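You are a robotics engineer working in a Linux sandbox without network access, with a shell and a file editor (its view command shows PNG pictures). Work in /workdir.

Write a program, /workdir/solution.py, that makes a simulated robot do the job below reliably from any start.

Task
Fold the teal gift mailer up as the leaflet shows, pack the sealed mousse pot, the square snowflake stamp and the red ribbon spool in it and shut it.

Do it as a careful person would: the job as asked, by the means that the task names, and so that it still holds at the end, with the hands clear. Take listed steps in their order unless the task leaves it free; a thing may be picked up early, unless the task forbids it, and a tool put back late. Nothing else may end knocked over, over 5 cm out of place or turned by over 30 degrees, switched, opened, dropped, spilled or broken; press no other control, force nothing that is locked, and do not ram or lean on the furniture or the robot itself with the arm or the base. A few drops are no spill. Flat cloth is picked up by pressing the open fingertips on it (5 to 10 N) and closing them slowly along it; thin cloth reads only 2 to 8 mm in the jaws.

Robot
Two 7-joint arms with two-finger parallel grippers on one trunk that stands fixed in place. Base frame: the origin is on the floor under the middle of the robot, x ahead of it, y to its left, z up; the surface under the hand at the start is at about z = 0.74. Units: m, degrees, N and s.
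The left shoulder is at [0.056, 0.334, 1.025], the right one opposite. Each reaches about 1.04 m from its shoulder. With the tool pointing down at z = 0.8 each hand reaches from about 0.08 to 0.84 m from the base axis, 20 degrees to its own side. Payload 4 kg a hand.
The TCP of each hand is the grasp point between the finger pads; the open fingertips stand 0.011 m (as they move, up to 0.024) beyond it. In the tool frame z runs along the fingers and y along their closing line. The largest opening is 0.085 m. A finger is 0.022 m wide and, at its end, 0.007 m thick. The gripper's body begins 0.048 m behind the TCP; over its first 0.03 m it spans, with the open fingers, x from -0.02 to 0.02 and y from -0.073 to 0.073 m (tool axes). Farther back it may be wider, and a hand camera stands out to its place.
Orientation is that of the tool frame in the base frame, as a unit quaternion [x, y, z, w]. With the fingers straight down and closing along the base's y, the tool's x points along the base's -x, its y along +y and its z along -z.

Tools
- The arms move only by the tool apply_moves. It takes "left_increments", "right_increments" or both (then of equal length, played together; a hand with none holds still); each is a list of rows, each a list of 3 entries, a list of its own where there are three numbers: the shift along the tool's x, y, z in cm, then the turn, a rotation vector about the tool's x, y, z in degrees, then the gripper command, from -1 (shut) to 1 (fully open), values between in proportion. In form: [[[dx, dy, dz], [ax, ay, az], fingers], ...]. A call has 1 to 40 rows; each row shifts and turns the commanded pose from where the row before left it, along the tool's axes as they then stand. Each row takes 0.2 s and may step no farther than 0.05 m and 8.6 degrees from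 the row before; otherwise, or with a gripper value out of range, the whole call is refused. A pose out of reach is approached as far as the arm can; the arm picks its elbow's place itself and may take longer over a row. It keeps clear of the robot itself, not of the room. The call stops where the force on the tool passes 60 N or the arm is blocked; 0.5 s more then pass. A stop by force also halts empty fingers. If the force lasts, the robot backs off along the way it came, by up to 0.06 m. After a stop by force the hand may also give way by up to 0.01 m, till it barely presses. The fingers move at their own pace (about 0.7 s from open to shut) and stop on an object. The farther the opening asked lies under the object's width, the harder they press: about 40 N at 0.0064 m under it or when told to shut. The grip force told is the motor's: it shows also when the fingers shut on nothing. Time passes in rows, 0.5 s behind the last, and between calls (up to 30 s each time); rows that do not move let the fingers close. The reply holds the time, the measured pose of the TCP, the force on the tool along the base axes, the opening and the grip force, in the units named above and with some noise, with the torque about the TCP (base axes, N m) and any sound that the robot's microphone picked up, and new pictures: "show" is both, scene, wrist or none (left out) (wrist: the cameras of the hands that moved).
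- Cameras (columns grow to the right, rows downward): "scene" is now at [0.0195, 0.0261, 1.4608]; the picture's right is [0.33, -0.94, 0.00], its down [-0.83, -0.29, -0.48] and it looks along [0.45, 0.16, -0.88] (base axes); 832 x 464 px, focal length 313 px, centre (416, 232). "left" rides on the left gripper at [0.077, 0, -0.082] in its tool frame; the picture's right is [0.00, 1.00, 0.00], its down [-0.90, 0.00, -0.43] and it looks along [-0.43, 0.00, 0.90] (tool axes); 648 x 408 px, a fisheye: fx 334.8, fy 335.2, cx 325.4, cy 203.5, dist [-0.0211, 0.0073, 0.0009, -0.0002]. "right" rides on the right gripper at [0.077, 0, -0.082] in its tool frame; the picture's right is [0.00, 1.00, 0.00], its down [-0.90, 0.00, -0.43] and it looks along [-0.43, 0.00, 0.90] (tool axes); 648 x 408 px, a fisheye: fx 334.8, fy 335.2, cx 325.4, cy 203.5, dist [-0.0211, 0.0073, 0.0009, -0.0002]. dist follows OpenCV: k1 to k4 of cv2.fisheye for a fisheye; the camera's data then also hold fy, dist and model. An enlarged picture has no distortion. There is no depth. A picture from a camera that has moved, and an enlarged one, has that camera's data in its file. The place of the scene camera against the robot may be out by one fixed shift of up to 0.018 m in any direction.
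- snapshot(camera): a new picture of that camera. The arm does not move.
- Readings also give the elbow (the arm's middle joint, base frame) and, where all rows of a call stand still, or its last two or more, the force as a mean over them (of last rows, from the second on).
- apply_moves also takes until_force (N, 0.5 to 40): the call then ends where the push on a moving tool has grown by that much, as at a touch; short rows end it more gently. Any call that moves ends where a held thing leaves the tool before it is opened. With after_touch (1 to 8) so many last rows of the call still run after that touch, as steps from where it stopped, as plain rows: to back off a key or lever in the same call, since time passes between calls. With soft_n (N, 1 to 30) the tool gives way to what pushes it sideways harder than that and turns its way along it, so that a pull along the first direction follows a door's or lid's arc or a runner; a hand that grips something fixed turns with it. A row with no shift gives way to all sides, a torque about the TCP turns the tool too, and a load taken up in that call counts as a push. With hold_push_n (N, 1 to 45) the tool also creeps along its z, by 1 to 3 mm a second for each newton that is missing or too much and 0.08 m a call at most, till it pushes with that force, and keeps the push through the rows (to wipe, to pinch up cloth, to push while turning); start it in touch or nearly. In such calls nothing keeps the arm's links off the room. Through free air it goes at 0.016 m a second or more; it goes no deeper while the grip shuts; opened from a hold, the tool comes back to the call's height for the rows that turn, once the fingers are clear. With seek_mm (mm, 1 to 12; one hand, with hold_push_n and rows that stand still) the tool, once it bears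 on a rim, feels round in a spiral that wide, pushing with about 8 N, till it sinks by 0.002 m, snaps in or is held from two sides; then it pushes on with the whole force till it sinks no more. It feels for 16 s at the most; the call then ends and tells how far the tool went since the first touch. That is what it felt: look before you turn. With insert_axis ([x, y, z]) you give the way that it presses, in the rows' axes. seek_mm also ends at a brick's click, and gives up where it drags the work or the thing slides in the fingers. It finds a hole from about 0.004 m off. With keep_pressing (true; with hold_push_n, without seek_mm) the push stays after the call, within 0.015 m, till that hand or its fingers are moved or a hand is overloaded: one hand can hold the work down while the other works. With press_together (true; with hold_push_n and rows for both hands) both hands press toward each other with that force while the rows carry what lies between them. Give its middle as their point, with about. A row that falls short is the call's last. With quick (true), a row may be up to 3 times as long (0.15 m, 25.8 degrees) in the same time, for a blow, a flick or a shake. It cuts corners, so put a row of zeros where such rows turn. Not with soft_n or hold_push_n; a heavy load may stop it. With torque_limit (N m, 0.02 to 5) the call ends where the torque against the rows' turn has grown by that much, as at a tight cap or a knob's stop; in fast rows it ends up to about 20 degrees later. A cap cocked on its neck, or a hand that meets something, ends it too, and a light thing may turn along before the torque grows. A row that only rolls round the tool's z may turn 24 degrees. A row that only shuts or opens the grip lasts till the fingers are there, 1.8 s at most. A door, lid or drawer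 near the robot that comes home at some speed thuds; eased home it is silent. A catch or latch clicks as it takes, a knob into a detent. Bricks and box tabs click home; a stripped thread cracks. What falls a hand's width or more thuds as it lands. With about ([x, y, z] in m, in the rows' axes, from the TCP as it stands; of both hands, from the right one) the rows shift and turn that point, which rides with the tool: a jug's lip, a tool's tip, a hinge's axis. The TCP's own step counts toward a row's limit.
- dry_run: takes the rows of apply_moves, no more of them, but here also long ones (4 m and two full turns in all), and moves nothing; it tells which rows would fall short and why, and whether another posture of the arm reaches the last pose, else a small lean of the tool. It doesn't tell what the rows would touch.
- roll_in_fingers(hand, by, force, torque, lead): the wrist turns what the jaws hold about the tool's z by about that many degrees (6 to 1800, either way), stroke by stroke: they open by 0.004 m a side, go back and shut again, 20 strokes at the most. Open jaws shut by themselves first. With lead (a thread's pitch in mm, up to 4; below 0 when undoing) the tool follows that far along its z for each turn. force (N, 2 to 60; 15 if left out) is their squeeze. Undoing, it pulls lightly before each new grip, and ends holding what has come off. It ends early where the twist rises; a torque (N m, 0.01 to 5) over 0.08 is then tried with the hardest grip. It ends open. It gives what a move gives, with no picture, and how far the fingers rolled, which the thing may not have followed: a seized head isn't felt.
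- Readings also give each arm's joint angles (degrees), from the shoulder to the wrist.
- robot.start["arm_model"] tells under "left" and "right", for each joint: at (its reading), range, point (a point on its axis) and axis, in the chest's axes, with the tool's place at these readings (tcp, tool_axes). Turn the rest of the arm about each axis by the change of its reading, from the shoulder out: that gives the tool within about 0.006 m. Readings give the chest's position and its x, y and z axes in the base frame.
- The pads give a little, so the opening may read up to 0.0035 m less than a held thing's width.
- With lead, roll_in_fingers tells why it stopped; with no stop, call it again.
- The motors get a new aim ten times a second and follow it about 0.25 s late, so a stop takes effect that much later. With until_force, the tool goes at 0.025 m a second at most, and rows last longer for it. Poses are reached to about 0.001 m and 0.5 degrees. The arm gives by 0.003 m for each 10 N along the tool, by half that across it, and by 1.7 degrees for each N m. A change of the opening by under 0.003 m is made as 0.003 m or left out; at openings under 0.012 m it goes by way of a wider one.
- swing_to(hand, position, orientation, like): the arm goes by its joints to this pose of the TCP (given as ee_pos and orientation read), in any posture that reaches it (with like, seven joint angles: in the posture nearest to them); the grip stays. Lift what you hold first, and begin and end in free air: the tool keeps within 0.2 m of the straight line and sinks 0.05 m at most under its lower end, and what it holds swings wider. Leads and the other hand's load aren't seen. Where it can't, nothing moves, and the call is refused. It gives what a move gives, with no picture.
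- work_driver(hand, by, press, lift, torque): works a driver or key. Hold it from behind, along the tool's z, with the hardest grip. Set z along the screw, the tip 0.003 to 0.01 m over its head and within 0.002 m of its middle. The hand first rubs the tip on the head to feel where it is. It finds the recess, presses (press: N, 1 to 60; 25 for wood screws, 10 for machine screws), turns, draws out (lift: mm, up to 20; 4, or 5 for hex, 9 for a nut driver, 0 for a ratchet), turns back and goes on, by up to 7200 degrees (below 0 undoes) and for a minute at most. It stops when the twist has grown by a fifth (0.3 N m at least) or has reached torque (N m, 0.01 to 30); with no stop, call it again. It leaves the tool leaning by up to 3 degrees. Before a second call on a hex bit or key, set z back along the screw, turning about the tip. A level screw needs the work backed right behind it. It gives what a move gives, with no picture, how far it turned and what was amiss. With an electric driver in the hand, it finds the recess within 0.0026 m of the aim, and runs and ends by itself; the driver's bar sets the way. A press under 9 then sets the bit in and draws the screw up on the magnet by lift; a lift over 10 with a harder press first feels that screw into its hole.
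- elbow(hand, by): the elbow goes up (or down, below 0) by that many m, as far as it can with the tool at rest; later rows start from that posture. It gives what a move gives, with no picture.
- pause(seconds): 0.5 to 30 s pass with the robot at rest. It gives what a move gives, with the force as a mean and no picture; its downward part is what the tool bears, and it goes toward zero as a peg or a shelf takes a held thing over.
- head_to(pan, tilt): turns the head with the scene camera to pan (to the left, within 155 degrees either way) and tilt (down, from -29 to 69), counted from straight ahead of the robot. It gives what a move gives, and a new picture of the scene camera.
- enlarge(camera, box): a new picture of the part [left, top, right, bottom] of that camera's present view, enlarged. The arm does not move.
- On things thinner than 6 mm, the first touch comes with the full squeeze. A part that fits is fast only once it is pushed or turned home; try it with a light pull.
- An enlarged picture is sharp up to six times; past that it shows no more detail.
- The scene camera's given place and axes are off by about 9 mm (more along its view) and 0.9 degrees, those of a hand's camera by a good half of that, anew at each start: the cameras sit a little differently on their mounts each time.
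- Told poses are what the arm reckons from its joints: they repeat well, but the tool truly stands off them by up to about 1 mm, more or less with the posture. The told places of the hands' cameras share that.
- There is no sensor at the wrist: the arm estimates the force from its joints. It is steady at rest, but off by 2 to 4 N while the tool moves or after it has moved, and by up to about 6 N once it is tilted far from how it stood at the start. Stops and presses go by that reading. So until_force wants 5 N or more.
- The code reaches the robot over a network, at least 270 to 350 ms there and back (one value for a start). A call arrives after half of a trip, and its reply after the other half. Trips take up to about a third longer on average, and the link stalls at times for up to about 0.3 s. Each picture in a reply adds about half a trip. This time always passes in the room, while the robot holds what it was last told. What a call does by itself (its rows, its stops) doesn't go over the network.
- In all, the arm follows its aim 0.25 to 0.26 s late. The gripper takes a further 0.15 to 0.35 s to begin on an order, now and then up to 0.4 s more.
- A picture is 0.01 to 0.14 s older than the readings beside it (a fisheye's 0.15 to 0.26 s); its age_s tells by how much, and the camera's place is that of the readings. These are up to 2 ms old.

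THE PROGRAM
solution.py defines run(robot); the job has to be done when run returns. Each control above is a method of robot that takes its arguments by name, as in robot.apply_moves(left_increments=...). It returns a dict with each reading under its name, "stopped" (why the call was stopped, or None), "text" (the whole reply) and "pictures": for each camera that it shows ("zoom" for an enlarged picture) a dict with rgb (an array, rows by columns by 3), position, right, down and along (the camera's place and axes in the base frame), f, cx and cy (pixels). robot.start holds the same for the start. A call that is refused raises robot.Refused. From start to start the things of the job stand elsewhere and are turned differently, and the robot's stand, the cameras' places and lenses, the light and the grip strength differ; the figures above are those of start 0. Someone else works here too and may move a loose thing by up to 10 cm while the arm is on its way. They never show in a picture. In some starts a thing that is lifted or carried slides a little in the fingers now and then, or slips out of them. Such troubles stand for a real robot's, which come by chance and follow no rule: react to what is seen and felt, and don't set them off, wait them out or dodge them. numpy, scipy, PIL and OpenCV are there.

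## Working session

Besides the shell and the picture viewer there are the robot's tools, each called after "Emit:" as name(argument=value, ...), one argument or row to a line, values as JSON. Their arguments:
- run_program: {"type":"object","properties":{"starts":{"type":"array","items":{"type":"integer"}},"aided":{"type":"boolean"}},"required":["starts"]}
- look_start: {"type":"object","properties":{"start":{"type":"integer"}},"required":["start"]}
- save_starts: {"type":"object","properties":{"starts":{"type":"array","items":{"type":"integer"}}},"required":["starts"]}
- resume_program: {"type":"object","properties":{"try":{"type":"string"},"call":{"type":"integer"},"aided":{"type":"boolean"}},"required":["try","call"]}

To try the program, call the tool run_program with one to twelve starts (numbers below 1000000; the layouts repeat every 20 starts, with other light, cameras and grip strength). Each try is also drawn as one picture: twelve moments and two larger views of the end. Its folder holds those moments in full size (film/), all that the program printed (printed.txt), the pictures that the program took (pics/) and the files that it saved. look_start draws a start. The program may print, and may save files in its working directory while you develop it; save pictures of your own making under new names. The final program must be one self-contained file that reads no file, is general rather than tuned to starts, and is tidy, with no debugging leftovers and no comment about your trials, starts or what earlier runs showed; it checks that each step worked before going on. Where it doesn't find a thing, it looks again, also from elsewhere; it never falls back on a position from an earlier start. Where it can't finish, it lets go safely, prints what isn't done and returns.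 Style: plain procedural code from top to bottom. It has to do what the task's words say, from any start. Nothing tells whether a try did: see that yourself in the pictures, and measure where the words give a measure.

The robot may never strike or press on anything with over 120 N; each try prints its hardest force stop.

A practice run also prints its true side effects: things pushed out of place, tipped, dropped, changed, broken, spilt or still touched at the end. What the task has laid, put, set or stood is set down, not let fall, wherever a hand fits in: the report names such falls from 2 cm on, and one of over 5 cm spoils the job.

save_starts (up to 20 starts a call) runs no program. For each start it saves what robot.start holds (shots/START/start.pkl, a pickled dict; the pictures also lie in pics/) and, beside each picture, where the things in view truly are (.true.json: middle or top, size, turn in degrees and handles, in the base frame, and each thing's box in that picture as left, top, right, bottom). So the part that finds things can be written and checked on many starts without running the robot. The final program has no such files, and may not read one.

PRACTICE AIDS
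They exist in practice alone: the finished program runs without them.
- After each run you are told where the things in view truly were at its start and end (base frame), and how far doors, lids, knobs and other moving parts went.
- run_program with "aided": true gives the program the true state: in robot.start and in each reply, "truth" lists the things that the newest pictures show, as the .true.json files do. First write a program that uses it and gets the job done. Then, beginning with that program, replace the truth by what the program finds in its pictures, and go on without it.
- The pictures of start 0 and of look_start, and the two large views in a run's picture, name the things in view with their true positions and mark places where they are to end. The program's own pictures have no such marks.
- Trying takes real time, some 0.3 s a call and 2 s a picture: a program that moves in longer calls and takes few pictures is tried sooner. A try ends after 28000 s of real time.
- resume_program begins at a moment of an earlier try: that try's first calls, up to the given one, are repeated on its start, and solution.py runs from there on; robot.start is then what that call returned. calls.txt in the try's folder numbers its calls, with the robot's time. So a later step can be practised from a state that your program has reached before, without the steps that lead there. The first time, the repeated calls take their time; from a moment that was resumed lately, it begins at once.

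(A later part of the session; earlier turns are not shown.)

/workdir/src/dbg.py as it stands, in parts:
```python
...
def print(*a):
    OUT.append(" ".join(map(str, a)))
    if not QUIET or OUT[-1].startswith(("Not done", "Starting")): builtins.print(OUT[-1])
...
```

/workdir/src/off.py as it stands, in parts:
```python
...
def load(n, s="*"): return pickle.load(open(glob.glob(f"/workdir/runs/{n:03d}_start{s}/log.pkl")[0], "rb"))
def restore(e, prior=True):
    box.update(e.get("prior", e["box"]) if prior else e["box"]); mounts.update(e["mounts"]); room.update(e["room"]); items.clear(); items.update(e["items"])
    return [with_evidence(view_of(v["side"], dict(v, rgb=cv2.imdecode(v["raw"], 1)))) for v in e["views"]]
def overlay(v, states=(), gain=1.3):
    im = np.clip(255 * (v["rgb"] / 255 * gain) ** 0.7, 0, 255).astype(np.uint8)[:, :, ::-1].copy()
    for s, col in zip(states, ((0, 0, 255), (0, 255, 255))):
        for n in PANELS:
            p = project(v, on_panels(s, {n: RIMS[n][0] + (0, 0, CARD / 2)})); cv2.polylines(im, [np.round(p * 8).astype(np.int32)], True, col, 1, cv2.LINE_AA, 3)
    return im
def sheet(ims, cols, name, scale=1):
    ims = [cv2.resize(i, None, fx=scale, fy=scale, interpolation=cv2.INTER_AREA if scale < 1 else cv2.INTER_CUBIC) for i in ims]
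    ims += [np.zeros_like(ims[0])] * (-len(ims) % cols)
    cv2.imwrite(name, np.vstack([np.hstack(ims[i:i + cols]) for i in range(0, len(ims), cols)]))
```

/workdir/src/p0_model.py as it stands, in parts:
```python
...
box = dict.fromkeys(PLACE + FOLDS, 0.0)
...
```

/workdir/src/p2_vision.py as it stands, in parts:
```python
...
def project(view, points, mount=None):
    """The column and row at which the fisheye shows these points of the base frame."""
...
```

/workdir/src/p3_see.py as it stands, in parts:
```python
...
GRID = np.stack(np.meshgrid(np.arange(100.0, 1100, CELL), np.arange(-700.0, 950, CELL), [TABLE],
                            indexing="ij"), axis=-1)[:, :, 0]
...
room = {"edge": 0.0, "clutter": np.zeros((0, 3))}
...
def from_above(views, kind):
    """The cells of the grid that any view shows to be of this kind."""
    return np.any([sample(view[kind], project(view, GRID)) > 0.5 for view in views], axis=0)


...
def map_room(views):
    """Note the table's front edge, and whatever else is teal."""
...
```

```bash
cd /workdir; ls -ld --time-style=full-iso runs/051_start*/out.txt | awk '{print $7,$9}'; grep -n "pick" runs/051_start18/trace.txt | head -5; grep -h -A1 "^pick" runs/051_start{0,2,8,15}/trace.txt | grep -E "w(3|4)[0-9]\.[0-9]/" | awk '{print $1,$2,$(NF-1),$NF,$9,$10}' | head -30; for s in 10 11; do echo "== $s"; grep -v -E "mouss|snowf|ribbo" runs/051_start$s/out.txt | cut -c1-150 | tail -n +7; done
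```

```text
11:00:35.919797425 runs/051_start0/out.txt
10:51:04.762766994 runs/051_start10/out.txt
10:50:49.048232465 runs/051_start11/out.txt
10:53:20.173444992 runs/051_start15/out.txt
10:53:08.429324847 runs/051_start18/out.txt
10:56:47.437585484 runs/051_start2/out.txt
10:37:18.703787997 runs/051_start4/out.txt
10:55:22.348241459 runs/051_start8/out.txt
189:pick 262 r[ 386.5 -107.8 46.5] F[-2 0 2] w70.4/0 | 
190:pick 264 r[ 387.4 -108.2 11 ] F[-0 1 0] w70.4/0 | 
191:pick 265 r[ 387.2 -107.4 10.8] F[0 1 1] w44.8/8 | 
192:pick 266 | 
198:pick 275 r[ 385.3 -107.9 45.4] F[-1 0 2] w70.0/0 | 
pick 338 w45.0/7 | 0 -2]
pack 340 -15. 84.]t10 -0 -1]
pick 354 w40.0/18 | -0 -1]
pack 356 -16. 83.]t10 -0] w40.0/18
pick 370 w43.7/18 | -2 0]
pack 372 26. 78.]t0 w43.7/18 |
pick 282 w45.2/3 | 0] w45.2/3
pack 284 -16. 84.]t10 -1] w45.2/3
pick 298 w40.0/18 | 1 -2]
pack 300 -19. 85.]t10 -0] w40.0/18
pick 314 w44.0/17 | w44.0/17 |
pack 316 26. 78.]t0 w44.0/18 |
pick 14 w43.7/17 | 2] w43.7/17
set_aside 16 229. 12.]t0 2] w43.7/17
pick 262 w45.2/5 | -4 1]
pack 264 -17. 84.]t10 -1] w45.2/6
pick 278 w39.9/17 | -1 0]
pack 280 -19. 83.]t10 w39.9/18 |
pick 294 38. 12.]t0 1] w43.3/17
pack 296 26. 78.]t0 2] w43.3/17
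pick 197 w44.4/10 | 0] w44.4/10
pack 199 -18. 84.]t10 0] w45.2/5
pick 213 w40.0/17 | 1] w40.0/17
pack 215 -99. 20.]t90 1] w36.4/0
pick 237 w44.8/20 | -2] w44.8/20
pack 239 -17. 90.]t85 w44.8/29 |
pick 253 w44.0/17 | w44.0/17 |
pack 255 26. 79.]t0 1 -0]
== 10
[72 t148] raise_front   err[-0.7 0.1 -0.3]  
[95 t209] raise_back  x=428 yaw=-88 err[-1.0 -0.1 -0.1]  el-415
[105 t227] shift_box  x=532 y=129 yaw=-90 err[-0.1 0.4 -0.1]  
[123 t277] fold_ears  Rbe=90 Rfe=91 err[-1.2 0.4 -0.1]  el-481
[139 t322] fold_ears  Lbe=92 Lfe=95 err[-0.8 0.8 0.3]  
[152 t352] stand_walls  yaw=-92 Rw=6 err[-0.5 -0.1 0.3]  
[190 t422] fold_side  Ro=90 Rt=71 Ri=108 err[-0.3 -0.1 0.2] Rt+10 Ri-9 el-453
[221 t476] fold_side  y=201 yaw=-97 B=77 Ri=81 err[0.1 -0.1 0.4] Ri+21 el-402
   CHEAT ['right inner']
[231 t495] shift_box  y=130 yaw=-90 Ro=13 Rt=40 err[-0.7 0.0 0.3] Ro+82 Rt+73 
   CHEAT ['right outer', 'right top']
[268 t560] fold_side  x=526 y=128 yaw=-95 err[0.3 -0.4 0.2] Rt+95 Ri+33 el-458
   CHEAT ['right top', 'right inner']
[298 t610] fold_side  y=135 Rbe=82 Rt=54 Ri=119 Rfe=85 err[-0.3 -0.3 0.0] Rbe+8 Rt+38 Ri-20 Rfe+5 
   CHEAT ['right back ear', 'right top', 'right inner']
Not done: the side walls
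== 11
[71 t137] shift_box  x=476 y=131 err[-0.7 -0.6 -0.2]  
[94 t197] raise_back  x=474 y=126 err[-0.0 -0.0 0.1]  el-410
[104 t216] shift_box  x=533 y=130 err[-0.6 -0.7 -0.3]  
[122 t265] fold_ears  Rbe=90 Rfe=93 err[0.0 -0.7 0.2]  el-474
[138 t310] fold_ears  x=536 Lbe=92 Lfe=96 err[0.2 -0.3 0.1]  
[151 t339] stand_walls  x=538 yaw=-92 Rw=5 err[-0.2 -0.2 0.3]  
[189 t407] fold_side  Ro=90 Ri=107 Rt=72 Rfe=90 err[0.3 -0.1 -0.2] Ri-8 Rt+10 el-449
[220 t463] fold_side  y=199 yaw=-99 B=77 Ri=80 Rt=41 err[0.4 -0.2 0.1] Ri+23 Rt+72 el-404
   CHEAT ['right inner', 'right top']
[230 t482] shift_box  x=531 y=130 yaw=-90 err[0.1 -0.9 -0.2]  
[260 t535] fold_side  y=137 Rbe=82 Ri=119 Rt=56 Rfe=86 err[0.0 -1.2 0.4] Rbe+8 Ri-20 Rt+45 Rfe+4 
   CHEAT ['right back ear', 'right inner', 'right top']
[297 t600] fold_side  x=522 y=135 yaw=-98 Rbe=90 Ri=80 Rt=41 err[-0.1 -1.1 0.4] Ri+30 Rt+99 el-447
   CHEAT ['right inner', 'right top']
Not done: the side walls
```

```bash
cd /workdir; for s in 10 11 18; do echo "== $s"; grep -E "^(fold_side|press_tabs)" runs/051_start$s/trace.txt | sed -n 5,26p | cut -c10-170; done
```

```text
== 10
 162 l[-40.4 -56.3 28.3] F[-1 -0 10] w2.8/33 | y=129 Ro=9 Rt=5 Ri=4 F=90 Lo=1
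 163 r[134.8 0 81 ] F[1 1 0] w0.0/29 | Ro=64 Rt=7 Ri=6
 165 r[167.3 -3.9 82.4] F[0 0 0] w56.3/0 | Rt=5
 167 r[73.9 -3.9 48.6] F[-2 1 4] w56.7/1 | Rbe=93 Ro=88 Rt=71 Ri=17
 168 r[72.5 -3.7 45.8] F[-0 0 2] w47.9/1 | Rbe=100 Ro=90 Ri=26
 169 r[72.6 -3.9 44.5] F[-1 -0 4] w48.3/2 | Ri=28
 170 r[73.1 -3.3 38.4] F[-0 1 2] w45.5/1 | Rbe=97 Rt=67 Ri=49
 171 r[74.4 -3.3 31.4] F[-0 3 2] w40.9/0 | Rbe=94 Ri=67
 172 r[80.4 -4 24.3] F[-1 1 4] w37.1/1 | Rt=64 Ri=85
 173 r[83.5 -4 20.1] F[0 1 3] w28.3/2 | Rbe=91 B=80 Rt=62 Ri=96
 174 r[86.2 -3.4 18.1] F[ 0 -0 3] w16.8/4 | Rbe=90 Ri=108
 175 r[89.5 -3.7 16.8] F[-2 1 0] w10.5/10 | Ri=115
s 176 r[89.5 -4.1 16 ] F[-3 1 -1] w13.6/1 | Rt=60
s 177 r[89.1 36.6 26.6] F[-2 -0 1] w13.6/0 | B=82 Ri=113
s 178 r[90 37 25.5] F[-1 1 2] w9.1/18 | Rt=63 Ri=117
s 179 r[89.7 37.3 25.5] F[ 0 -1 11] w9.1/18 | 
s 180 r[89.7 37.5 25.3] F[ 2 -5 21] w9.1/18 | 
s 181 r[89.9 37.6 24.5] F[ 2 -5 25] w9.1/18 | 
s 182 r[89.9 37.7 24.1] F[ 2 -6 30] w9.5/18 | Rt=66 Ri=114
s 183 r[89.7 38.3 23.4] F[ 3 -7 33] w9.5/18 | Rt=68 Ri=112
s 184 r[89.7 38.2 22.8] F[ 3 -6 39] w9.5/19 | Rt=71 Ri=109
s 185 r[90.2 37.4 25.2] F[-1 2 1] w9.5/19 | 
== 11
 161 l[-40.3 -55.5 27.2] F[ 0 -2 4] w2.7/37 | y=130 F=90 Ro=9 Ri=4 Rt=5
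 162 r[135.2 0.4 81.1] F[2 2 0] w0.0/30 | Ro=64 Ri=6 Rt=7
 164 r[167.8 -3.3 82.6] F[ 1 2 -1] w56.5/0 | Rt=5
 166 r[74.1 -4.1 48.7] F[0 1 2] w56.8/1 | Lo=1 Ro=88 Rbe=94 Ri=19 Rt=69
 167 r[73 -3.6 46.1] F[1 1 3] w48.0/1 | Ro=90 Rbe=100 Ri=27
 168 r[73.5 -3.2 40.8] F[2 1 3] w44.5/1 | Rbe=97 Ri=50 Rt=64
 169 r[74.4 -3.2 33.4] F[ 1 -1 2] w40.8/2 | Rbe=95 Ri=69 Rt=62
 170 r[79.4 -3 26.9] F[-1 -0 4] w38.0/1 | Ri=86 Rt=59
 171 r[82.6 -3.1 23.2] F[ 0 -0 5] w28.8/2 | Rbe=93 Ri=99 Rt=56
 172 r[85.9 -3.4 20.5] F[-0 -1 5] w18.7/12 | Rbe=89 Ri=110 Rfe=91
 173 r[90 -3.2 18.8] F[-0 -0 2] w10.0/16 | B=81 Ri=123
s 174 r[89.6 -3.6 16.8] F[-2 -0 -0] w14.0/0 | Ri=120
s 175 r[89.2 37.3 27.2] F[ 1 -2 0] w14.0/0 | Ri=117
s 176 r[90.4 37.6 27 ] F[ 4 -1 -2] w9.2/9 | Ri=121 Rt=59
s 177 r[89.8 37.6 26.8] F[ 5 -4 9] w9.2/10 | 
s 178 r[89.6 37.5 22.4] F[ 4 -4 12] w9.5/4 | Ri=115 Rt=65
s 179 r[88.8 37.2 21.9] F[ 3 -0 1] w9.5/26 | B=82 Ri=113 Rt=67
s 180 r[89 37.8 21.7] F[ 3 -5 17] w9.2/26 | 
s 181 r[88.9 38 21.7] F[ 4 -3 22] w9.5/26 | y=131
s 182 r[88.8 38.3 21.6] F[ 5 -7 26] w9.5/26 | Ri=110 Rt=70
s 183 r[88.4 38.6 21.4] F[ 5 -5 33] w9.5/26 | Ri=108 Rt=72
s 184 r[90.5 38 24.4] F[ 3 -1 -5] w9.5/26 | y=130 Ri=106 Rt=74
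== 18
 161 l[-40.3 -56 28.7] F[ 0 -2 6] w2.9/31 | y=118 F=90 Ro=10 Lo=1 Rt=5 Ri=4
 162 r[134.6 0 80.7] F[ 0 -1 -3] w0.0/29 | Ro=65 Rt=7 Ri=6
 164 r[167.8 -3.8 82.5] F[-1 1 -2] w57.2/0 | Rt=5
 166 r[73.4 -4.3 48.8] F[-2 -1 1] w57.6/2 | Rbe=95 Ro=89 Rt=70 Ri=17
 167 r[72.5 -4.1 46.4] F[ 0 -2 -1] w48.1/2 | Rbe=100 Ro=90 Ri=27
 168 r[72.4 -4 45.5] F[ 1 -1 1] w48.1/1 | Ri=29
 169 r[73.8 -3.7 38.8] F[-1 -2 4] w44.5/1 | Rbe=97 Rt=65 Ri=53
 170 r[74.7 -3.6 31.6] F[-1 -1 3] w40.9/1 | Rbe=95 Ri=70
 171 r[80.6 -3.9 24.4] F[-1 1 3] w38.0/2 | Rbe=93 Rt=61 Ri=87
 172 r[83.8 -3.7 19.7] F[-1 1 4] w28.8/2 | Rbe=91 Rt=59 Ri=100
 173 r[88.5 -3.3 18.2] F[ 2 -0 3] w11.5/16 | B=80 Rfe=90 Ri=116
 174 r[89.9 -3.7 16.9] F[-0 -0 2] w10.1/8 | Ri=120
s 175 r[89.4 -4.2 15.6] F[-3 -1 -0] w13.1/1 | Rt=56 Ri=118
s 176 r[89.6 37 25.7] F[-2 1 4] w13.1/0 | Rt=60 Ri=116
s 177 r[90.4 37.3 25.7] F[-0 3 2] w9.2/20 | B=82 Ri=119
s 178 r[90.4 37.6 25.7] F[ 1 0 12] w9.2/20 | x=535
s 179 r[90.2 37.7 25.5] F[ 1 -2 21] w9.2/20 | 
s 180 r[90.2 38.1 24.5] F[ 1 -1 24] w9.2/19 | Rt=62
s 181 r[90 38.2 24.1] F[ 2 -3 29] w9.2/20 | Rt=63 Ri=117
s 182 r[90.1 38.5 23.6] F[ 2 -4 34] w9.2/20 | Rt=66 Ri=114
s 183 r[90 38.7 23 ] F[ 2 -4 38] w9.5/21 | Rt=69 Ri=111
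s 184 r[90.2 37.6 25.4] F[1 5 2] w9.2/21 | 
```

```bash
cd /workdir; for s in 0 2 8 15; do echo "== $s"; grep -E "click|fold_side|stand_walls" runs/051_start$s/out.txt | cut -c1-120;  grep -E "^(fold_side|press_tabs)" runs/051_start$s/trace.txt | sed -n 14,24p | cut -c10-170; done; echo "== 18 second"; grep -E "^(fold_side|press_tabs)" runs/051_start18/trace.txt | awk '$2>205 && $2<228' | cut -c10-170
```

```text
== 0
[125 t293] stand_walls  yaw=-91 Lfe=95 Rw=2 err[-1.5 -0.5 0.1] Lfe+5 
[160 t359] fold_side  x=494 y=158 yaw=-100 Rfe=87 Ro=52 B=76 Rt=38 Rbe=86 Ri=70 err[-0.4 -0.0 0.4] Rt-36 Rbe+4 Ri+29 
[202 t437] fold_side  x=501 y=201 yaw=-93 Rt=40 err[-1.6 -0.2 0.5] Lfe+5 Rt+8 Ri+28 
[246 t514] fold_side  x=502 y=195 yaw=-92 err[-0.7 -0.2 0.3] Rt+7 Ri+26 
   283 heard: click, click
[289 t590] fold_side  Rfe=90 Ro=90 Rt=84 Rbe=90 Ri=95 err[-1.3 -0.2 0.1] Ri+4 
   316 heard: click, click
[322 t655] fold_side  Lo=90 Lt=91 Lbe=90 Li=89 err[-0.6 -0.0 0.5] Lt-9 Li+10 
 142 r[83.8 -3.8 19.8] F[2 0 3] w27.3/7 | Rt=56 Rbe=92 Ri=103
 143 r[88.7 -3.3 18.5] F[4 1 5] w10.5/12 | B=80 Rbe=90 Ri=121
 144 r[89.8 -3.6 16.9] F[ 2 -1 1] w10.9/11 | Rt=54 Ri=123
s 145 r[88.7 -4.7 15.3] F[ 1 -0 -1] w13.6/1 | Ri=120
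s 146 r[89.4 37.6 26.8] F[-2 -1 -0] w13.6/1 | Rt=57
s 147 r[90 37.4 25.9] F[ 1 -0 0] w9.3/17 | Rt=59
s 148 r[89.8 37.7 25.8] F[ 3 -3 10] w9.3/17 | 
s 149 r[89.6 37.9 25.7] F[ 5 -5 19] w9.3/17 | 
s 150 r[89.7 38.2 25.5] F[ 6 -7 23] w9.6/17 | B=82 Rt=61
s 151 r[89.3 38.2 24.8] F[ 6 -7 26] w9.6/18 | 
s 152 r[89.2 38.4 24.4] F[ 7 -8 29] w9.6/17 | Rt=63 Ri=117
== 2
[137 t319] stand_walls  x=536 yaw=-92 Rw=7 err[-0.3 -1.0 0.3]  
   165 heard: click, click
[171 t383] fold_side  x=538 Ri=97 Rt=82 Ro=90 err[0.0 -1.2 -0.0]  
[204 t444] fold_side  x=541 err[-0.3 -0.9 0.1] Lfe-5 
[237 t505] fold_side  x=543 Lfe=94 err[0.4 -1.1 0.0] Lfe-4 
   260 heard: click, click
[266 t564] fold_side  Lbe=90 Lo=90 Lt=81 Li=98 err[0.7 -1.2 -0.1]  
 154 r[83.2 -3.2 20.8] F[-0 -1 3] w29.2/1 | 
 155 r[85.3 -3.7 18.1] F[-1 -1 2] w18.0/3 | Ri=107
 156 r[89 -4.1 17.1] F[-4 -0 -0] w11.2/11 | Ri=115 Ro=90
s 157 r[89.2 -4.2 17.2] F[-2 0 0] w14.0/1 | Ri=118 Rt=58
s 158 r[89.3 37.6 27.9] F[0 1 1] w14.0/0 | B=82 Ri=116
s 159 r[89.6 37.4 27.1] F[ 1 2 -0] w9.2/4 | Ri=119 Rt=61
s 160 r[89.1 38 24.8] F[0 2 6] w9.2/4 | 
s 161 r[89 38.3 23.1] F[ 2 1 14] w9.2/4 | Ri=116 Rt=64
s 162 r[88.9 38.2 22.5] F[ 3 -0 18] w9.2/4 | Ri=114 Rt=66
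s 163 r[89.2 38.1 21.9] F[ 3 -1 21] w9.6/4 | Ri=111 Rt=69
s 164 r[89.1 37.9 21.4] F[ 4 -2 26] w9.6/4 | Ri=107 Rt=73
== 8
[138 t348] stand_walls  Rw=3 err[0.7 0.4 0.3]  
[175 t419] fold_side  x=502 y=220 Rbe=87 Ro=52 Rfe=88 Rt=38 Ri=71 err[0.7 -0.3 0.4] Ri+28 
   210 heard: click, click
[216 t495] fold_side  Rbe=90 Ro=90 Rt=79 Ri=100 err[0.8 -0.9 -0.2]  
   240 heard: click, click
[246 t558] fold_side  x=538 y=208 Lbe=90 Lo=90 Lt=84 Li=95 err[1.0 -0.7 0.3] Li+4 
 156 r[82.5 -4.1 21 ] F[-2 1 7] w28.9/2 | Rt=59 Ri=98
 157 r[85.5 -3.8 18.1] F[ 1 -2 3] w20.5/7 | B=80 Rbe=90 Ri=107
 158 r[86 -4.1 17.9] F[ 1 -3 3] w17.9/2 | Rt=58 Ri=110
 159 r[86.5 -4.1 18 ] F[ 3 -3 1] w16.0/1 | Rt=55 Ri=116
 160 r[90.3 -3.7 17 ] F[-2 -3 0] w9.5/10 | B=81 Rt=59 Ri=120
s 161 r[90.9 -3.5 17.2] F[-1 -5 1] w13.7/1 | 
s 162 r[90.2 37.8 27.1] F[-2 -2 3] w13.3/0 | 
s 163 r[90.8 37.2 26.7] F[-2 -2 1] w9.1/13 | 
s 164 r[90 38 26.8] F[-4 -4 10] w9.1/13 | 
s 165 r[90.1 38.5 25.8] F[-1 -7 17] w9.1/13 | Rt=61
s 166 r[89.8 38.6 24.9] F[-0 -6 20] w9.1/13 | Ri=118
== 15
[126 t306] stand_walls  Rw=3 err[0.8 -0.7 0.1] Lfe+4 
   157 heard: click, click
[163 t376] fold_side  x=538 Ri=96 Rt=83 Ro=90 Rfe=90 err[1.0 -0.3 0.1] Lfe+4 el-413
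   185 heard: click, click
[191 t434] fold_side  x=542 yaw=-93 Lbe=90 Lo=90 Lt=80 err[1.6 -0.3 -0.0]  
 146 r[82.5 -3.8 21.2] F[-1 2 4] w28.8/2 | Ri=100 Rt=57
 147 r[85.3 -3.6 18.1] F[-2 1 3] w18.8/9 | B=80 Rbe=89 Ri=110
 148 r[89.2 -3.8 16.5] F[-1 3 2] w10.4/9 | Ri=120
s 149 r[88.7 -4 16.7] F[-3 2 1] w14.0/1 | Ri=119
s 150 r[89.2 37.3 26.4] F[-1 1 0] w14.0/0 | B=81 Rfe=90
s 151 r[89.4 37.6 26 ] F[-1 1 1] w9.6/4 | Rt=59
s 152 r[89.4 38 23.9] F[ 1 -0 6] w9.2/3 | 
s 153 r[89.4 37.8 23.4] F[ 1 -0 14] w9.2/3 | Rt=62
s 154 r[89.4 37.5 22.2] F[ 2 -3 20] w9.6/4 | Ri=114 Rt=66
s 155 r[89.3 37.6 21.9] F[ 3 -4 24] w9.6/5 | Ri=110 Rt=70
s 156 r[89.1 37.7 21.1] F[ 2 -2 26] w9.6/5 | Ri=104 Rt=76
== 18 second
 206 l[-40.9 -55.4 27.6] F[ 1 -1 4] w2.9/31 | F=90
 208 r[75 -3.1 48.1] F[-1 -1 -2] w57.6/1 | x=535 B=76 Rbe=91 Ro=79 Rfe=90
 209 r[74 -3.2 44.3] F[-0 -0 -1] w48.8/1 | Ro=85
 210 r[73.4 -3 38.1] F[ 0 -0 0] w42.8/1 | Ro=89 Rt=44 Ri=78
 211 r[74.5 -2.9 30.9] F[-0 -1 2] w40.0/2 | Rt=48 Ri=88
 212 r[79.4 -2.8 27.5] F[-1 -3 6] w38.0/3 | Rt=45 Ri=101
 213 r[81.4 -2.9 24.1] F[-1 -1 6] w32.0/14 | Rt=42 Ri=110
 214 r[82.5 -2.5 23.9] F[-2 -1 9] w23.6/24 | Ri=115
 215 r[86.4 -2.6 21.9] F[-3 1 7] w16.0/31 | B=78 Rt=50 Ri=119
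s 216 r[87.3 -2.9 21.6] F[-1 -0 3] w16.0/9 | Rt=47 Ri=122
s 217 r[89.2 16.2 23.3] F[-2 1 -0] w13.7/2 | B=81 Rt=52
s 218 r[88.9 36.4 27.1] F[-1 -1 2] w13.1/1 | Rt=54 Ri=120
s 219 r[90 37.3 26.7] F[-2 -0 3] w10.1/4 | Ro=90 Rt=58
s 220 r[89.8 37.8 24.3] F[-1 0 7] w9.5/4 | 
s 221 r[90.2 37.7 23.1] F[ 0 -1 17] w9.5/3 | Rt=61
s 222 r[90.2 37.4 22.4] F[ 0 -1 21] w9.5/4 | Rt=65 Ri=115
s 223 r[90.1 37.4 21.9] F[ 1 -2 24] w9.5/4 | B=82 Rt=68 Ri=111
s 224 r[89.9 37.5 21.2] F[ 1 -3 28] w9.5/4 | Rt=72 Ri=108
s 225 r[89.6 37.4 20.5] F[ 3 -4 33] w10.1/5 | yaw=-89 Rt=80 Ri=100
s 226 r[90.6 36.7 25.3] F[0 2 2] w9.5/3 | x=537 B=88 Rt=82 Ri=98
 227 r[89.1 36.5 26 ] F[-1 1 2] w30.4/0 l[-39.3 -54.5 30.4] F[ 1 1 -2] w30.1/0 | x=535 y=117
```

```bash
cd /workdir; grep -E "^(fold_side|approach)" runs/051_start2/trace.txt | awk '($2>172 && $2<186) || ($2>238 && $2<252) || ($2>140 && $2<149)' | cut -c10-190; echo; for s in 0 8 15 18; do grep -E "^(fold_side)" runs/051_start$s/trace.txt | grep -E " r\[[ -]*(39|4[0-2])" | head -4| cut -c10-150; done; sed -n 189,194p runs/051_start18/trace.txt; sed -n 260,268p runs/051_start18/calls.txt
```

```text
 141 r[233.2 0.6 9.5] F[3 0 0] w0.0/25 l[-40.7 -59.4 28.7] F[ 0 -0 1] w29.6/0 | 
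 142 l[-40.4 -59.6 28.3] F[ 0 1 -0] w2.8/27 | 
 143 l[-40.5 -61.7 43.5] F[1 0 1] w2.8/26 | y=206 B=78 Lo=3 F=73
 144 r[210.6 0.7 9.6] F[ 4 0 -0] w0.0/26 | 
 145 l[-40.3 -56.1 28.6] F[-0 -2 8] w2.8/27 | y=209 Ri=4 Rt=4 Lo=1 Ro=9 F=90
 146 r[135.5 0.2 81.3] F[ 4 1 -1] w0.0/26 | Ri=6 Rt=7 Ro=63
 147 r[168.6 -4 82.4] F[ 2 -0 -1] w56.8/0 | Rt=6
 148 r[75 -4.3 49.5] F[1 1 4] w57.6/2 | Ri=16 Rt=70 Rbe=92 Ro=87
 175 r[ 39.9 -54.5 27 ] F[ 2 -0 0] w30.0/0 l[-232.7 0.3 8.8] F[-1 1 2] w0.0/26 | 
 176 r[ 39.3 -53.9 28.7] F[1 1 3] w3.2/27 | x=540
 177 r[ 40.6 -56.7 42.2] F[ 1 2 -0] w6.8/0 | x=533 y=207
 178 l[-210.9 0.9 8.8] F[-1 1 0] w0.0/26 | x=538 y=205
 179 r[ 37.4 -53.3 42.1] F[ 9 -3 24] w3.2/28 | x=541 y=209
 180 l[-134.8 0.7 80.4] F[-1 0 -0] w0.0/26 | 
 181 l[-167.6 -3.1 81.9] F[-0 1 1] w57.2/0 | 
 182 l[-74.4 -3.1 47.5] F[-0 -0 2] w57.2/0 | 
 183 l[-73.6 -3 43.4] F[-2 1 0] w48.4/0 | 
 184 l[-73 -3.1 37.4] F[ 1 0 -1] w44.4/0 | 
 185 l[-74.8 -2.4 30.1] F[ 1 -0 -1] w40.4/0 | 
 241 r[ 40.5 -56.3 27.3] F[1 0 0] w30.0/0 l[-231.8 -0.2 9.3] F[-2 1 0] w0.0/26 | 
 242 r[ 40.6 -56 27.6] F[1 0 2] w2.8/27 | 
 243 r[ 41.3 -58.9 48.3] F[ 1 1 -0] w2.8/27 | y=212
 244 l[-210.1 1.1 8.6] F[-2 -1 0] w0.0/25 | 
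 245 r[ 39.8 -56.6 27.1] F[1 1 3] w2.8/27 | Lo=9 Lt=5 Li=4
 246 l[-135 1 81.5] F[-2 2 0] w0.0/26 | Lo=65 Lt=7 Li=6
 247 l[-167.8 -3.4 82.5] F[-0 -1 0] w56.4/0 | 
 248 l[-74.1 -3.7 48.3] F[-1 -0 2] w57.2/1 | Lo=87 Lt=77 Li=12
 249 l[-73.3 -3 44.6] F[-1 1 1] w48.4/1 | Lo=90 Lt=88 Li=10
 250 l[-73.3 -2.6 39.2] F[-3 1 2] w44.0/2 | y=210 Lt=99 Li=13
 251 l[-75 -3.2 32.5] F[-1 1 3] w40.8/2 | Li=30

 293 r[ 41 -55.4 27.6] F[ 1 -1 -1] w30.1/0 l[-231.8 -0.5 8.8] F[-1 -0 1] w0.0/32 | 
 294 r[ 39.9 -54.7 29.1] F[ 0 -0 1] w2.8/35 | 
 295 r[ 40.1 -57.7 42.4] F[-0 -0 -1] w2.8/36 | x=530 y=207
 297 r[ 39.4 -57.1 27.2] F[ 1 -2 4] w2.8/35 | Lo=10 Lt=5 Li=4
 220 r[ 39.9 -55.5 28.4] F[-0 -2 3] w30.4/0 l[-233.1 -0.4 8.9] F[-1 3 0] w0.0/21 | 
 221 r[ 39.9 -55.4 28.9] F[-2 -3 2] w3.0/21 | F=91
 222 r[ 41.2 -58.2 43.5] F[-1 -3 0] w2.7/21 | 
 224 r[ 39.8 -55.8 28.3] F[-1 -2 5] w2.7/21 | Lo=9 Lt=4 Li=4
 167 r[ 39.9 -55.6 27.6] F[-1 1 -0] w30.0/0 l[-232.8 -0.3 8.7] F[-1 2 -2] w0.0/24 | 
 168 r[ 39.9 -55.5 28 ] F[-1 2 2] w3.2/25 | 
 169 r[ 40.6 -57.5 42.4] F[ 0 3 -2] w2.8/25 | 
 171 r[ 40.1 -56.7 27.2] F[-1 1 2] w2.8/25 | Lo=9 Lt=4 Li=4
 235 r[ 40.5 -55.4 28.5] F[ 1 -0 0] w30.4/0 l[-232.3 0.2 9.4] F[ 1 -0 0] w0.0/29 | 
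 236 r[ 40.2 -55.1 28.3] F[-0 2 2] w3.2/31 | 
 237 r[ 41.1 -57.8 43.5] F[ 0 1 -2] w2.9/31 | 
 239 r[ 39.9 -55.5 27.7] F[ 2 -1 3] w2.9/31 | x=536 Lo=8 Lt=4 Li=4
pick 262 r[ 386.5 -107.8 46.5] F[-2 0 2] w70.4/0 | 
pick 264 r[ 387.4 -108.2 11 ] F[-0 1 0] w70.4/0 | 
pick 265 r[ 387.2 -107.4 10.8] F[0 1 1] w44.8/8 | 
pick 266 | 
withdraw 267 r[ 387 -107.6 10.9] F[-1 -0 1] w63.2/0 | 
withdraw 268 r[ 385.4 -114.8 80.5] F[-0 -0 -1] w63.2/0 | 
260 584.6 s apply_moves
261 585.0 s snapshot
262 588.7 s apply_moves
263 589.1 s snapshot
264 591.8 s apply_moves
265 593.4 s apply_moves
266 594.8 s pause
267 596.3 s apply_moves
268 598.1 s apply_moves
```

```bash
cd /workdir; for s in 0 8 2; do echo "== $s"; grep -v -E "^   (mouss|snowf|ribbo)" runs/051_start$s/out.txt | grep -v -E "click|fold_side|CHEAT \['right (inner|top)" | cut -c1-130 ; done
```

```text
== 0
[8 t9] blank 0.99 x=500 y=276 yaw=-126 err[-0.1 -0.6 0.0] 
edge 260.0 goal 425.0 204.71663394078752 {'mouss': array([326.8, -99.3]), 'snowf': array([422.8, -85.3]), 'ribbo': array([ 554.9, 
[20 t30] drag_blank  x=432 y=209 yaw=-92 err[-0.1 -1.0 0.1]  
[23 t34] calibrate   err[0.0 -1.0 0.1]  
calibrated  err[-1.4 -0.1 0.5]  [-0.1  0.2  0.1  2.9  1.7  8.7] [ 0.2  0.1 -0.9  0.2  1.   4.6]
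[49 t97] raise_front   err[-1.7 -0.2 0.2]  
[69 t152] raise_back  x=427 y=207 yaw=-89 err[-1.3 -0.7 0.2]  
[79 t171] shift_box  x=532 err[-1.3 -0.4 0.6]  
[96 t219] fold_ears  Rfe=91 Rbe=91 err[-1.6 -0.3 0.7]  el-408
[112 t264] fold_ears  x=534 Lfe=97 Lbe=92 err[-1.7 -0.6 -0.1]  
[125 t293] stand_walls  yaw=-91 Lfe=95 Rw=2 err[-1.5 -0.5 0.1] Lfe+5 
[170 t379] shift_box  x=532 y=206 yaw=-90 err[-1.7 -0.2 0.6] Lfe+5 
[212 t455] shift_box  x=533 y=204 yaw=-90 err[-1.1 0.1 0.0]  
[256 t531] shift_box  x=532 y=205 yaw=-90 err[-1.3 -0.1 0.7]  
[332 t674] shift_box  y=155 err[-0.7 0.2 0.5] Lt-9 Ri+4 
[348 t703] pack   err[-1.1 0.2 0.5] Lt-9 Ri+4 
   packed mouss [ 40.6 -15.3] (array([ 44.1, -14.2,  16. ]), 0)
[364 t734] pack   err[-1.2 0.2 0.5] Lt-9 Ri+4 
   packed snowf [-45.3 -17. ] (array([-46.9, -15.4,  15. ]), 0)
[380 t766] pack   err[-1.0 0.1 0.5] Lt-9 Ri+4 
   packed ribbo [-3.8 25.7] (array([ 0.3, 27. , 14. ]), 0)
[394 t802] fold_tuck  y=147 T=80 err[-0.5 -0.3 0.1] Lt-9 Ri+4 
[410 t836] fold_wing  Rw=89 err[-1.2 -0.1 0.3] Lt-9 Li+10 
[424 t869] fold_wing  Lw=90 err[-1.5 -0.3 0.7] Lt-9 Ri+4 
[447 t919] shut_lid  x=526 err[-1.7 -0.3 0.6] Rfe-4 Lt-9 Li+10 Ri+4 el-449
== 8
[8 t25] blank 0.99 x=453 y=334 yaw=-105 err[0.2 0.4 -0.3] 
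edge 260.0 goal 425.0 210.0 {'mouss': array([354.5, -71.7]), 'snowf': array([431.3, -74.4]), 'ribbo': array([568.5, -24.6])}
[21 t51] set_aside   err[0.2 0.5 -0.2]  
[32 t71] drag_blank  x=434 y=217 yaw=-90 err[-0.0 0.1 0.1]  
[35 t75] calibrate   err[-0.1 0.4 0.1]  
calibrated  err[0.9 -0.2 0.2]  [-0.3  0.1 -0.5  0.7 -0.1  7.3] [ 0.   0.3  0.1 -1.   1.8  1. ]
[61 t142] raise_front   err[0.2 -0.4 -0.0]  
[81 t199] raise_back  x=431 y=214 yaw=-87 err[0.6 -0.1 -0.3]  
[91 t220] shift_box  x=532 y=211 yaw=-90 err[0.6 -0.4 0.4]  
[109 t272] fold_ears  Rbe=90 Rfe=90 err[0.5 -0.5 0.4]  
[125 t319] fold_ears  Lbe=94 Lfe=95 err[0.8 0.0 -0.2]  
[138 t348] stand_walls  Rw=3 err[0.7 0.4 0.3]  
[185 t438] shift_box  x=531 y=210 err[0.5 -1.0 0.4]  
[256 t578] shift_box  x=532 y=155 err[1.2 -0.1 0.2]  
[272 t610] pack   err[1.2 -0.1 0.2]  
   packed mouss [ 39.4 -16.7] (array([ 44.3, -16.8,  16. ]), 0)
[288 t643] pack   err[1.1 -0.3 0.1]  
   packed snowf [-44.4 -19.8] (array([-47. , -19.8,  15. ]), 0)
[304 t675] pack   err[0.8 -0.2 -0.1]  
   packed ribbo [-5.1 26.5] (array([ 0.1, 25.2, 14. ]), 0)
[318 t710] fold_tuck  y=149 T=79 err[0.9 -0.3 0.2] T+6 
[333 t744] fold_wing  x=536 Rw=86 err[0.6 -0.4 -0.0] Li+4 T+6 Rw+4 
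[347 t777] fold_wing  Lw=90 err[0.6 -0.4 -0.1] T+5 Rw+4 
[370 t828] shut_lid  Lfe=90 Rw=89 err[0.1 -0.5 0.0] Li+4 Lfe-4 el-439
== 2
[8 t8] blank 0.99 x=398 y=166 yaw=-51 err[-0.9 5.4 -0.2] 
edge 210.0 goal 375.0 210.0 {'mouss': array([335.4, -75. ]), 'snowf': array([409.8, -87.6]), 'ribbo': array([493.6, -92.2])}
[20 t31] drag_blank  x=369 y=202 yaw=-84 err[0.2 4.1 0.2]  
[31 t49] drag_blank  x=376 y=207 yaw=-90 err[-0.0 4.0 0.1]  
[34 t53] calibrate   err[-0.2 3.8 0.1]  
calibrated  err[-0.2 -1.3 -0.2]  [-0.3 -0.   0.4 -6.6  4.   5.5] [-0.5 -0.8  0.1 -4.  -0.8 -7.1]
[60 t116] raise_front   err[-0.6 -1.3 -0.3]  
[80 t172] raise_back  x=373 yaw=-88 err[0.1 -1.1 -0.4]  
[90 t193] shift_box  x=533 y=210 yaw=-90 err[-0.4 -1.1 -0.2]  
[108 t242] fold_ears  Rbe=90 Rfe=91 err[0.3 -1.2 -0.1]  el-402
[124 t289] fold_ears  Lbe=93 Lfe=96 err[-0.2 -0.6 0.3]  
[137 t319] stand_walls  x=536 yaw=-92 Rw=7 err[-0.3 -1.0 0.3]  
[276 t583] shift_box  x=531 y=156 yaw=-90 err[0.9 -1.0 -0.1]  
[292 t613] pack   err[0.8 -1.0 -0.1]  
   packed mouss [ 51.6 -17.6] (array([ 43.7, -16.9,  16. ]), 0)
[308 t643] pack   err[0.8 -1.0 -0.2]  
   packed snowf [-42.8 -19. ] (array([-46.2, -18.4,  15. ]), 0)
[324 t674] pack   err[0.7 -0.9 -0.1]  
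   packed ribbo [ 6.5 27.1] (array([ 0.6, 26. , 14. ]), 0)
[338 t710] fold_tuck  x=533 y=148 T=79 err[0.2 -0.8 0.0]  el-404
[354 t747] fold_wing  Rw=87 err[0.2 -1.0 -0.0]  el-411
[368 t780] fold_wing  x=535 Lw=89 err[0.6 -0.7 -0.0]  
[390 t830] shut_lid  x=532 Rw=89 Lfe=90 err[0.1 -0.7 -0.2] Lfe-4 el-436
```

```bash
cd /workdir/src; cat > /tmp/t.py <<'EOF'
import sys; sys.path.insert(0, "/workdir/src")
from off import *
ims = []
L = load(51, 4)
e = [e for e in L if e["kind"] == "item"][0]; v = restore(e); ims += [overlay(x) for x in v[-1:]]
e = [e for e in L if e["kind"] == "look"][-1]; v = restore(e); ims += [overlay(x) for x in v[-1:]]
L = load(51, 15)
I = [e for e in L if e["kind"] == "item"]
for e in I[4:8]: ims += [overlay(restore(e)[-1])]
sheet(ims, 3, "/tmp/a.png", 0.8)
EOF
python3 /tmp/t.py
```

```text
(no output)
```

View /tmp/a.png

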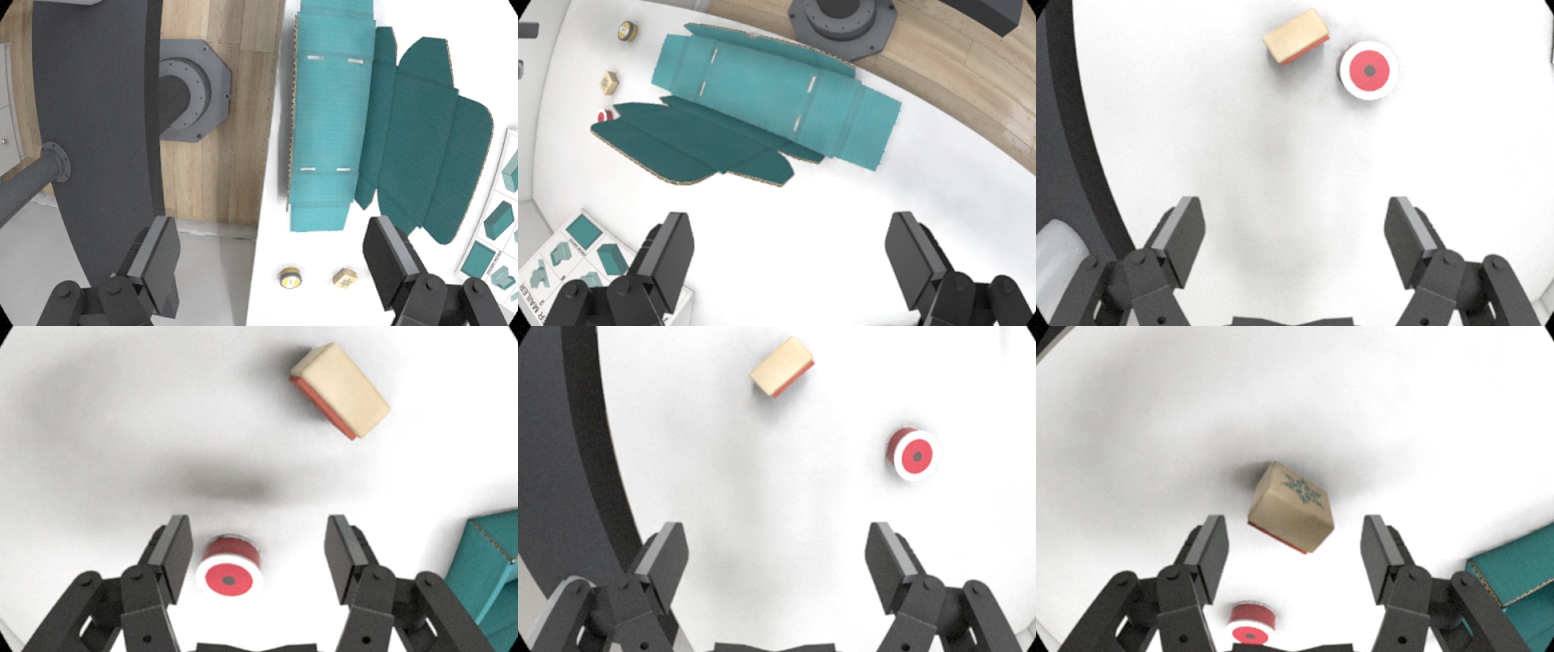

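```bash
cd /workdir/src; cat > /tmp/t.py <<'EOF'
import sys; sys.path.insert(0, "/workdir/src")
from off import *
ims = []
for s in (4, 18, 0, 15):
    L = load(51, s)
    e = L[0]; views = restore(e); box.update(e["box"]); map_room(views)
    acc = np.zeros(GRID.shape); n = np.zeros(GRID.shape[:2])
    for v in views[:2]:
        p = project(v, GRID).astype(np.float32); im = cv2.remap(v["rgb"], p, None, cv2.INTER_LINEAR); ok = im.sum(2) > 0
        acc += im * ok[..., None]; n += ok
    im = np.clip(acc / np.maximum(n, 1)[..., None], 0, 255).astype(np.uint8)[:, :, ::-1].copy()
    im[int((room["edge"] - 100) / 5), ::3] = (0, 0, 255)
    t = (from_above(views, "table") * 255).astype(np.uint8)
    ims += [im[::-1, ::-1], cv2.merge([t] * 3)[::-1, ::-1]]
    print(s, room["edge"])
sheet(ims, 4, "/tmp/a.png", 1.15)
EOF
python3 /tmp/t.py
```

```text
4 295.0
18 360.0
0 260.0
15 210.0
```

View /tmp/a.png

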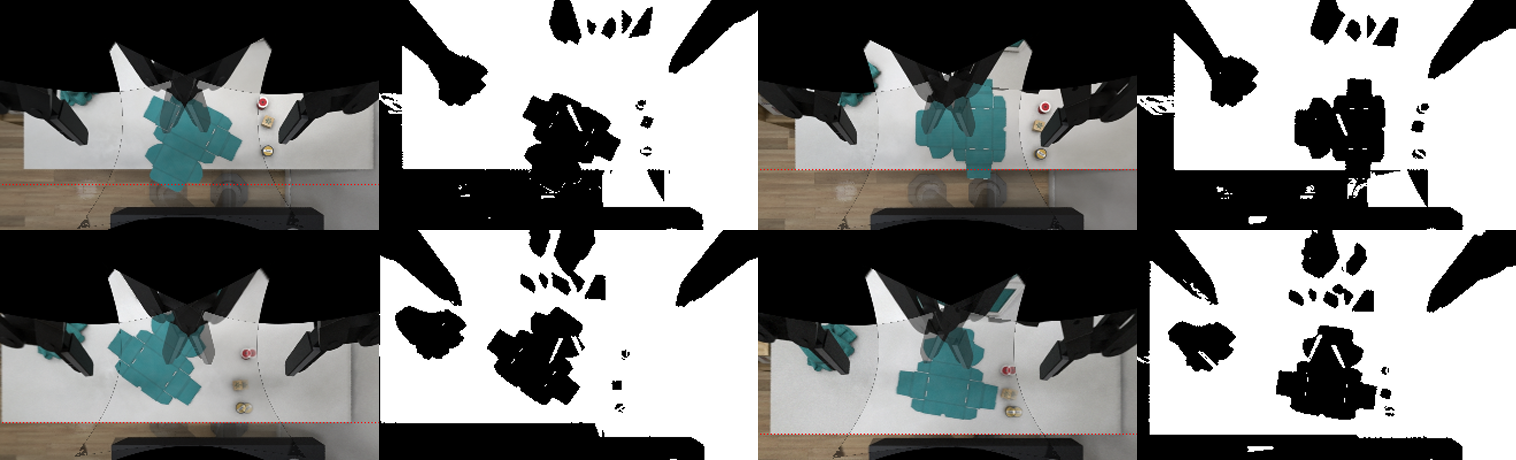

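```bash
cd /workdir; grep -E "^(fold_side|approach)" runs/051_start2/trace.txt | awk '($2>206 && $2<214)' | cut -c10-190; for s in 0 2 4 8 10 11 15 18; do echo -n "$s: "; grep -h -E "^(shift_box|fold_side|fold_wing|fold_tuck|set_aside|pack)" runs/051_start$s/trace.txt | grep -E "w([4-9]|1[0-2])\.[0-9]/0" | wc -l; done; grep -E "^(fold_side|press_tabs)" runs/051_start0/trace.txt | awk '($2>152 && $2<160) || ($2>175 && $2<200)' | cut -c10-150; sed -n '/^pick 213/,+4p' runs/051_start15/trace.txt
```

```text
 208 r[ 39.6 -55 27.7] F[2 1 0] w30.0/0 l[-232.7 -0.1 8.4] F[-1 1 1] w0.0/26 | 
 209 r[ 39.5 -54.9 27.3] F[1 2 1] w3.2/27 | 
 210 r[ 40.7 -58.3 44.8] F[ 2 0 -2] w2.8/27 | 
 211 l[-209.8 0.2 9.4] F[-2 0 0] w0.0/26 | y=207
 212 r[ 38 -54 45.8] F[10 -2 29] w3.2/27 | x=543 y=210
 213 l[-134.3 -0.8 80.6] F[-1 1 -0] w0.0/26 | 
0: 0
2: 3
4: 0
8: 0
10: 3
11: 3
15: 0
18: 0
s 153 r[89 39 23.8] F[ 8 -8 34] w9.6/17 | Rt=65 Ri=114
s 154 r[90.2 37.2 23.8] F[1 0 0] w9.3/17 | Rfe=90
 155 r[90.6 37.3 25.3] F[-1 -2 3] w30.4/1 l[-39.3 -55.4 31.6] F[ 0 1 -1] w30.1/0 | y=199 F=82 Ro=89 Rt=55 Ri=102
 156 r[211.7 -39.1 128.9] F[ 1 -1 -1] w30.4/0 l[-208.2 -39.2 135 ] F[-1 -0 -0] w30.1/0 | x=494 y=158 yaw=-100 Rfe=87 Ro=52 Rt=38 Rbe=86 Ri=70
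 157 r[210.7 -39.8 128.7] F[ 1 -0 -1] w30.4/0 l[-210.1 -40.9 130.1] F[-0 0 0] w30.1/0 | 
 176 l[-40 -55 28.5] F[-0 -1 7] w2.8/35 | F=89
 177 r[75.1 -3.7 48.7] F[ 1 -1 -1] w57.3/1 | x=533 y=208 Rfe=90 Ro=78 Rbe=91
 178 r[72.9 -4 45.3] F[ 4 -0 -2] w48.4/0 | Ro=85
 179 r[73.5 -3.8 39.1] F[ 1 -0 0] w45.3/0 | Rt=40 Rbe=88 Ri=80
 180 r[74.2 -3.7 33 ] F[ 2 -0 2] w39.1/1 | Ro=89 Rt=42 Rbe=91 Ri=92
 181 r[77.3 -3.7 31.8] F[ 1 -3 9] w38.4/3 | Rt=38 Ri=102
 182 r[79.1 -3.3 30.5] F[-2 -2 12] w32.9/19 | Rt=34 Ri=111
 183 r[80.1 -3.5 31 ] F[-1 -3 16] w26.4/36 | Ri=115
 184 r[81.4 -3.5 31.2] F[-6 -1 15] w23.9/34 | B=76 Rt=37
s 185 r[82.4 -2.9 31 ] F[ 1 -2 1] w22.0/34 | Rt=39
s 186 r[84.3 -2.9 28.5] F[-5 -4 25] w17.7/20 | B=78 Rt=47
s 187 r[83.4 24.1 18.9] F[-2 -2 -0] w18.3/22 | x=541 yaw=-87 B=80 Rt=55
s 188 r[86.9 35.6 27.5] F[-3 -3 -1] w12.7/1 | Ri=120
s 189 r[88.9 37.5 27.1] F[-2 -1 -0] w10.5/5 | y=206 Rt=57
s 190 r[88.6 38.2 26 ] F[-2 -3 4] w9.9/4 | Rt=59
s 191 r[88.9 38.7 24 ] F[-1 -3 11] w9.9/4 | 
s 192 r[88.8 38.5 23.2] F[-2 -4 14] w9.6/4 | B=82 Rt=62 Ri=118
s 193 r[88.8 38.7 22.6] F[-0 -5 19] w9.9/4 | Rt=66 Ri=114
s 194 r[88.9 38.6 22 ] F[-0 -5 22] w9.9/4 | Rt=69 Ri=111
s 195 r[88.6 38.4 21.6] F[ 0 -6 26] w9.9/5 | Rt=73 Ri=107
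s 196 r[89.9 37.4 25.4] F[-3 -1 -2] w9.9/4 | 
 197 r[89.3 38 26.8] F[ 0 -0 -1] w30.4/0 l[-38.3 -48.4 31.1] F[-1 0 -0] w30.1/0 | x=544 y=200 yaw=-89 F=82 Rt=58 Ri=98
 198 r[89 37.5 26.6] F[ 0 -1 -1] w30.4/1 l[-39.9 -56.3 27.8] F[-0 0 -0] w30.1/0 | 
 199 r[211 -39.9 129.9] F[-0 -0 -1] w30.4/0 l[-209.8 -40.4 130.1] F[-0 -1 0] w30.1/0 | x=501 yaw=-93 Rfe=87 Ro=52 Rt=40 Rbe=87 Ri=71
pick 213 r[ 295.7 -141.1 11.8] F[-3 3 1] w40.0/17 | 
pick 214 | 
pack 215 r[ 253.9 -126.6 86.6] F[-0 1 1] w36.4/0 | sno[267. -99. 20.]t90
withdraw 216 r[ 254.2 -126.9 86.9] F[-1 0 1] w57.2/0 | 
withdraw 217 r[ 255.7 -126 156.6] F[-0 2 1] w57.2/0 | 
```

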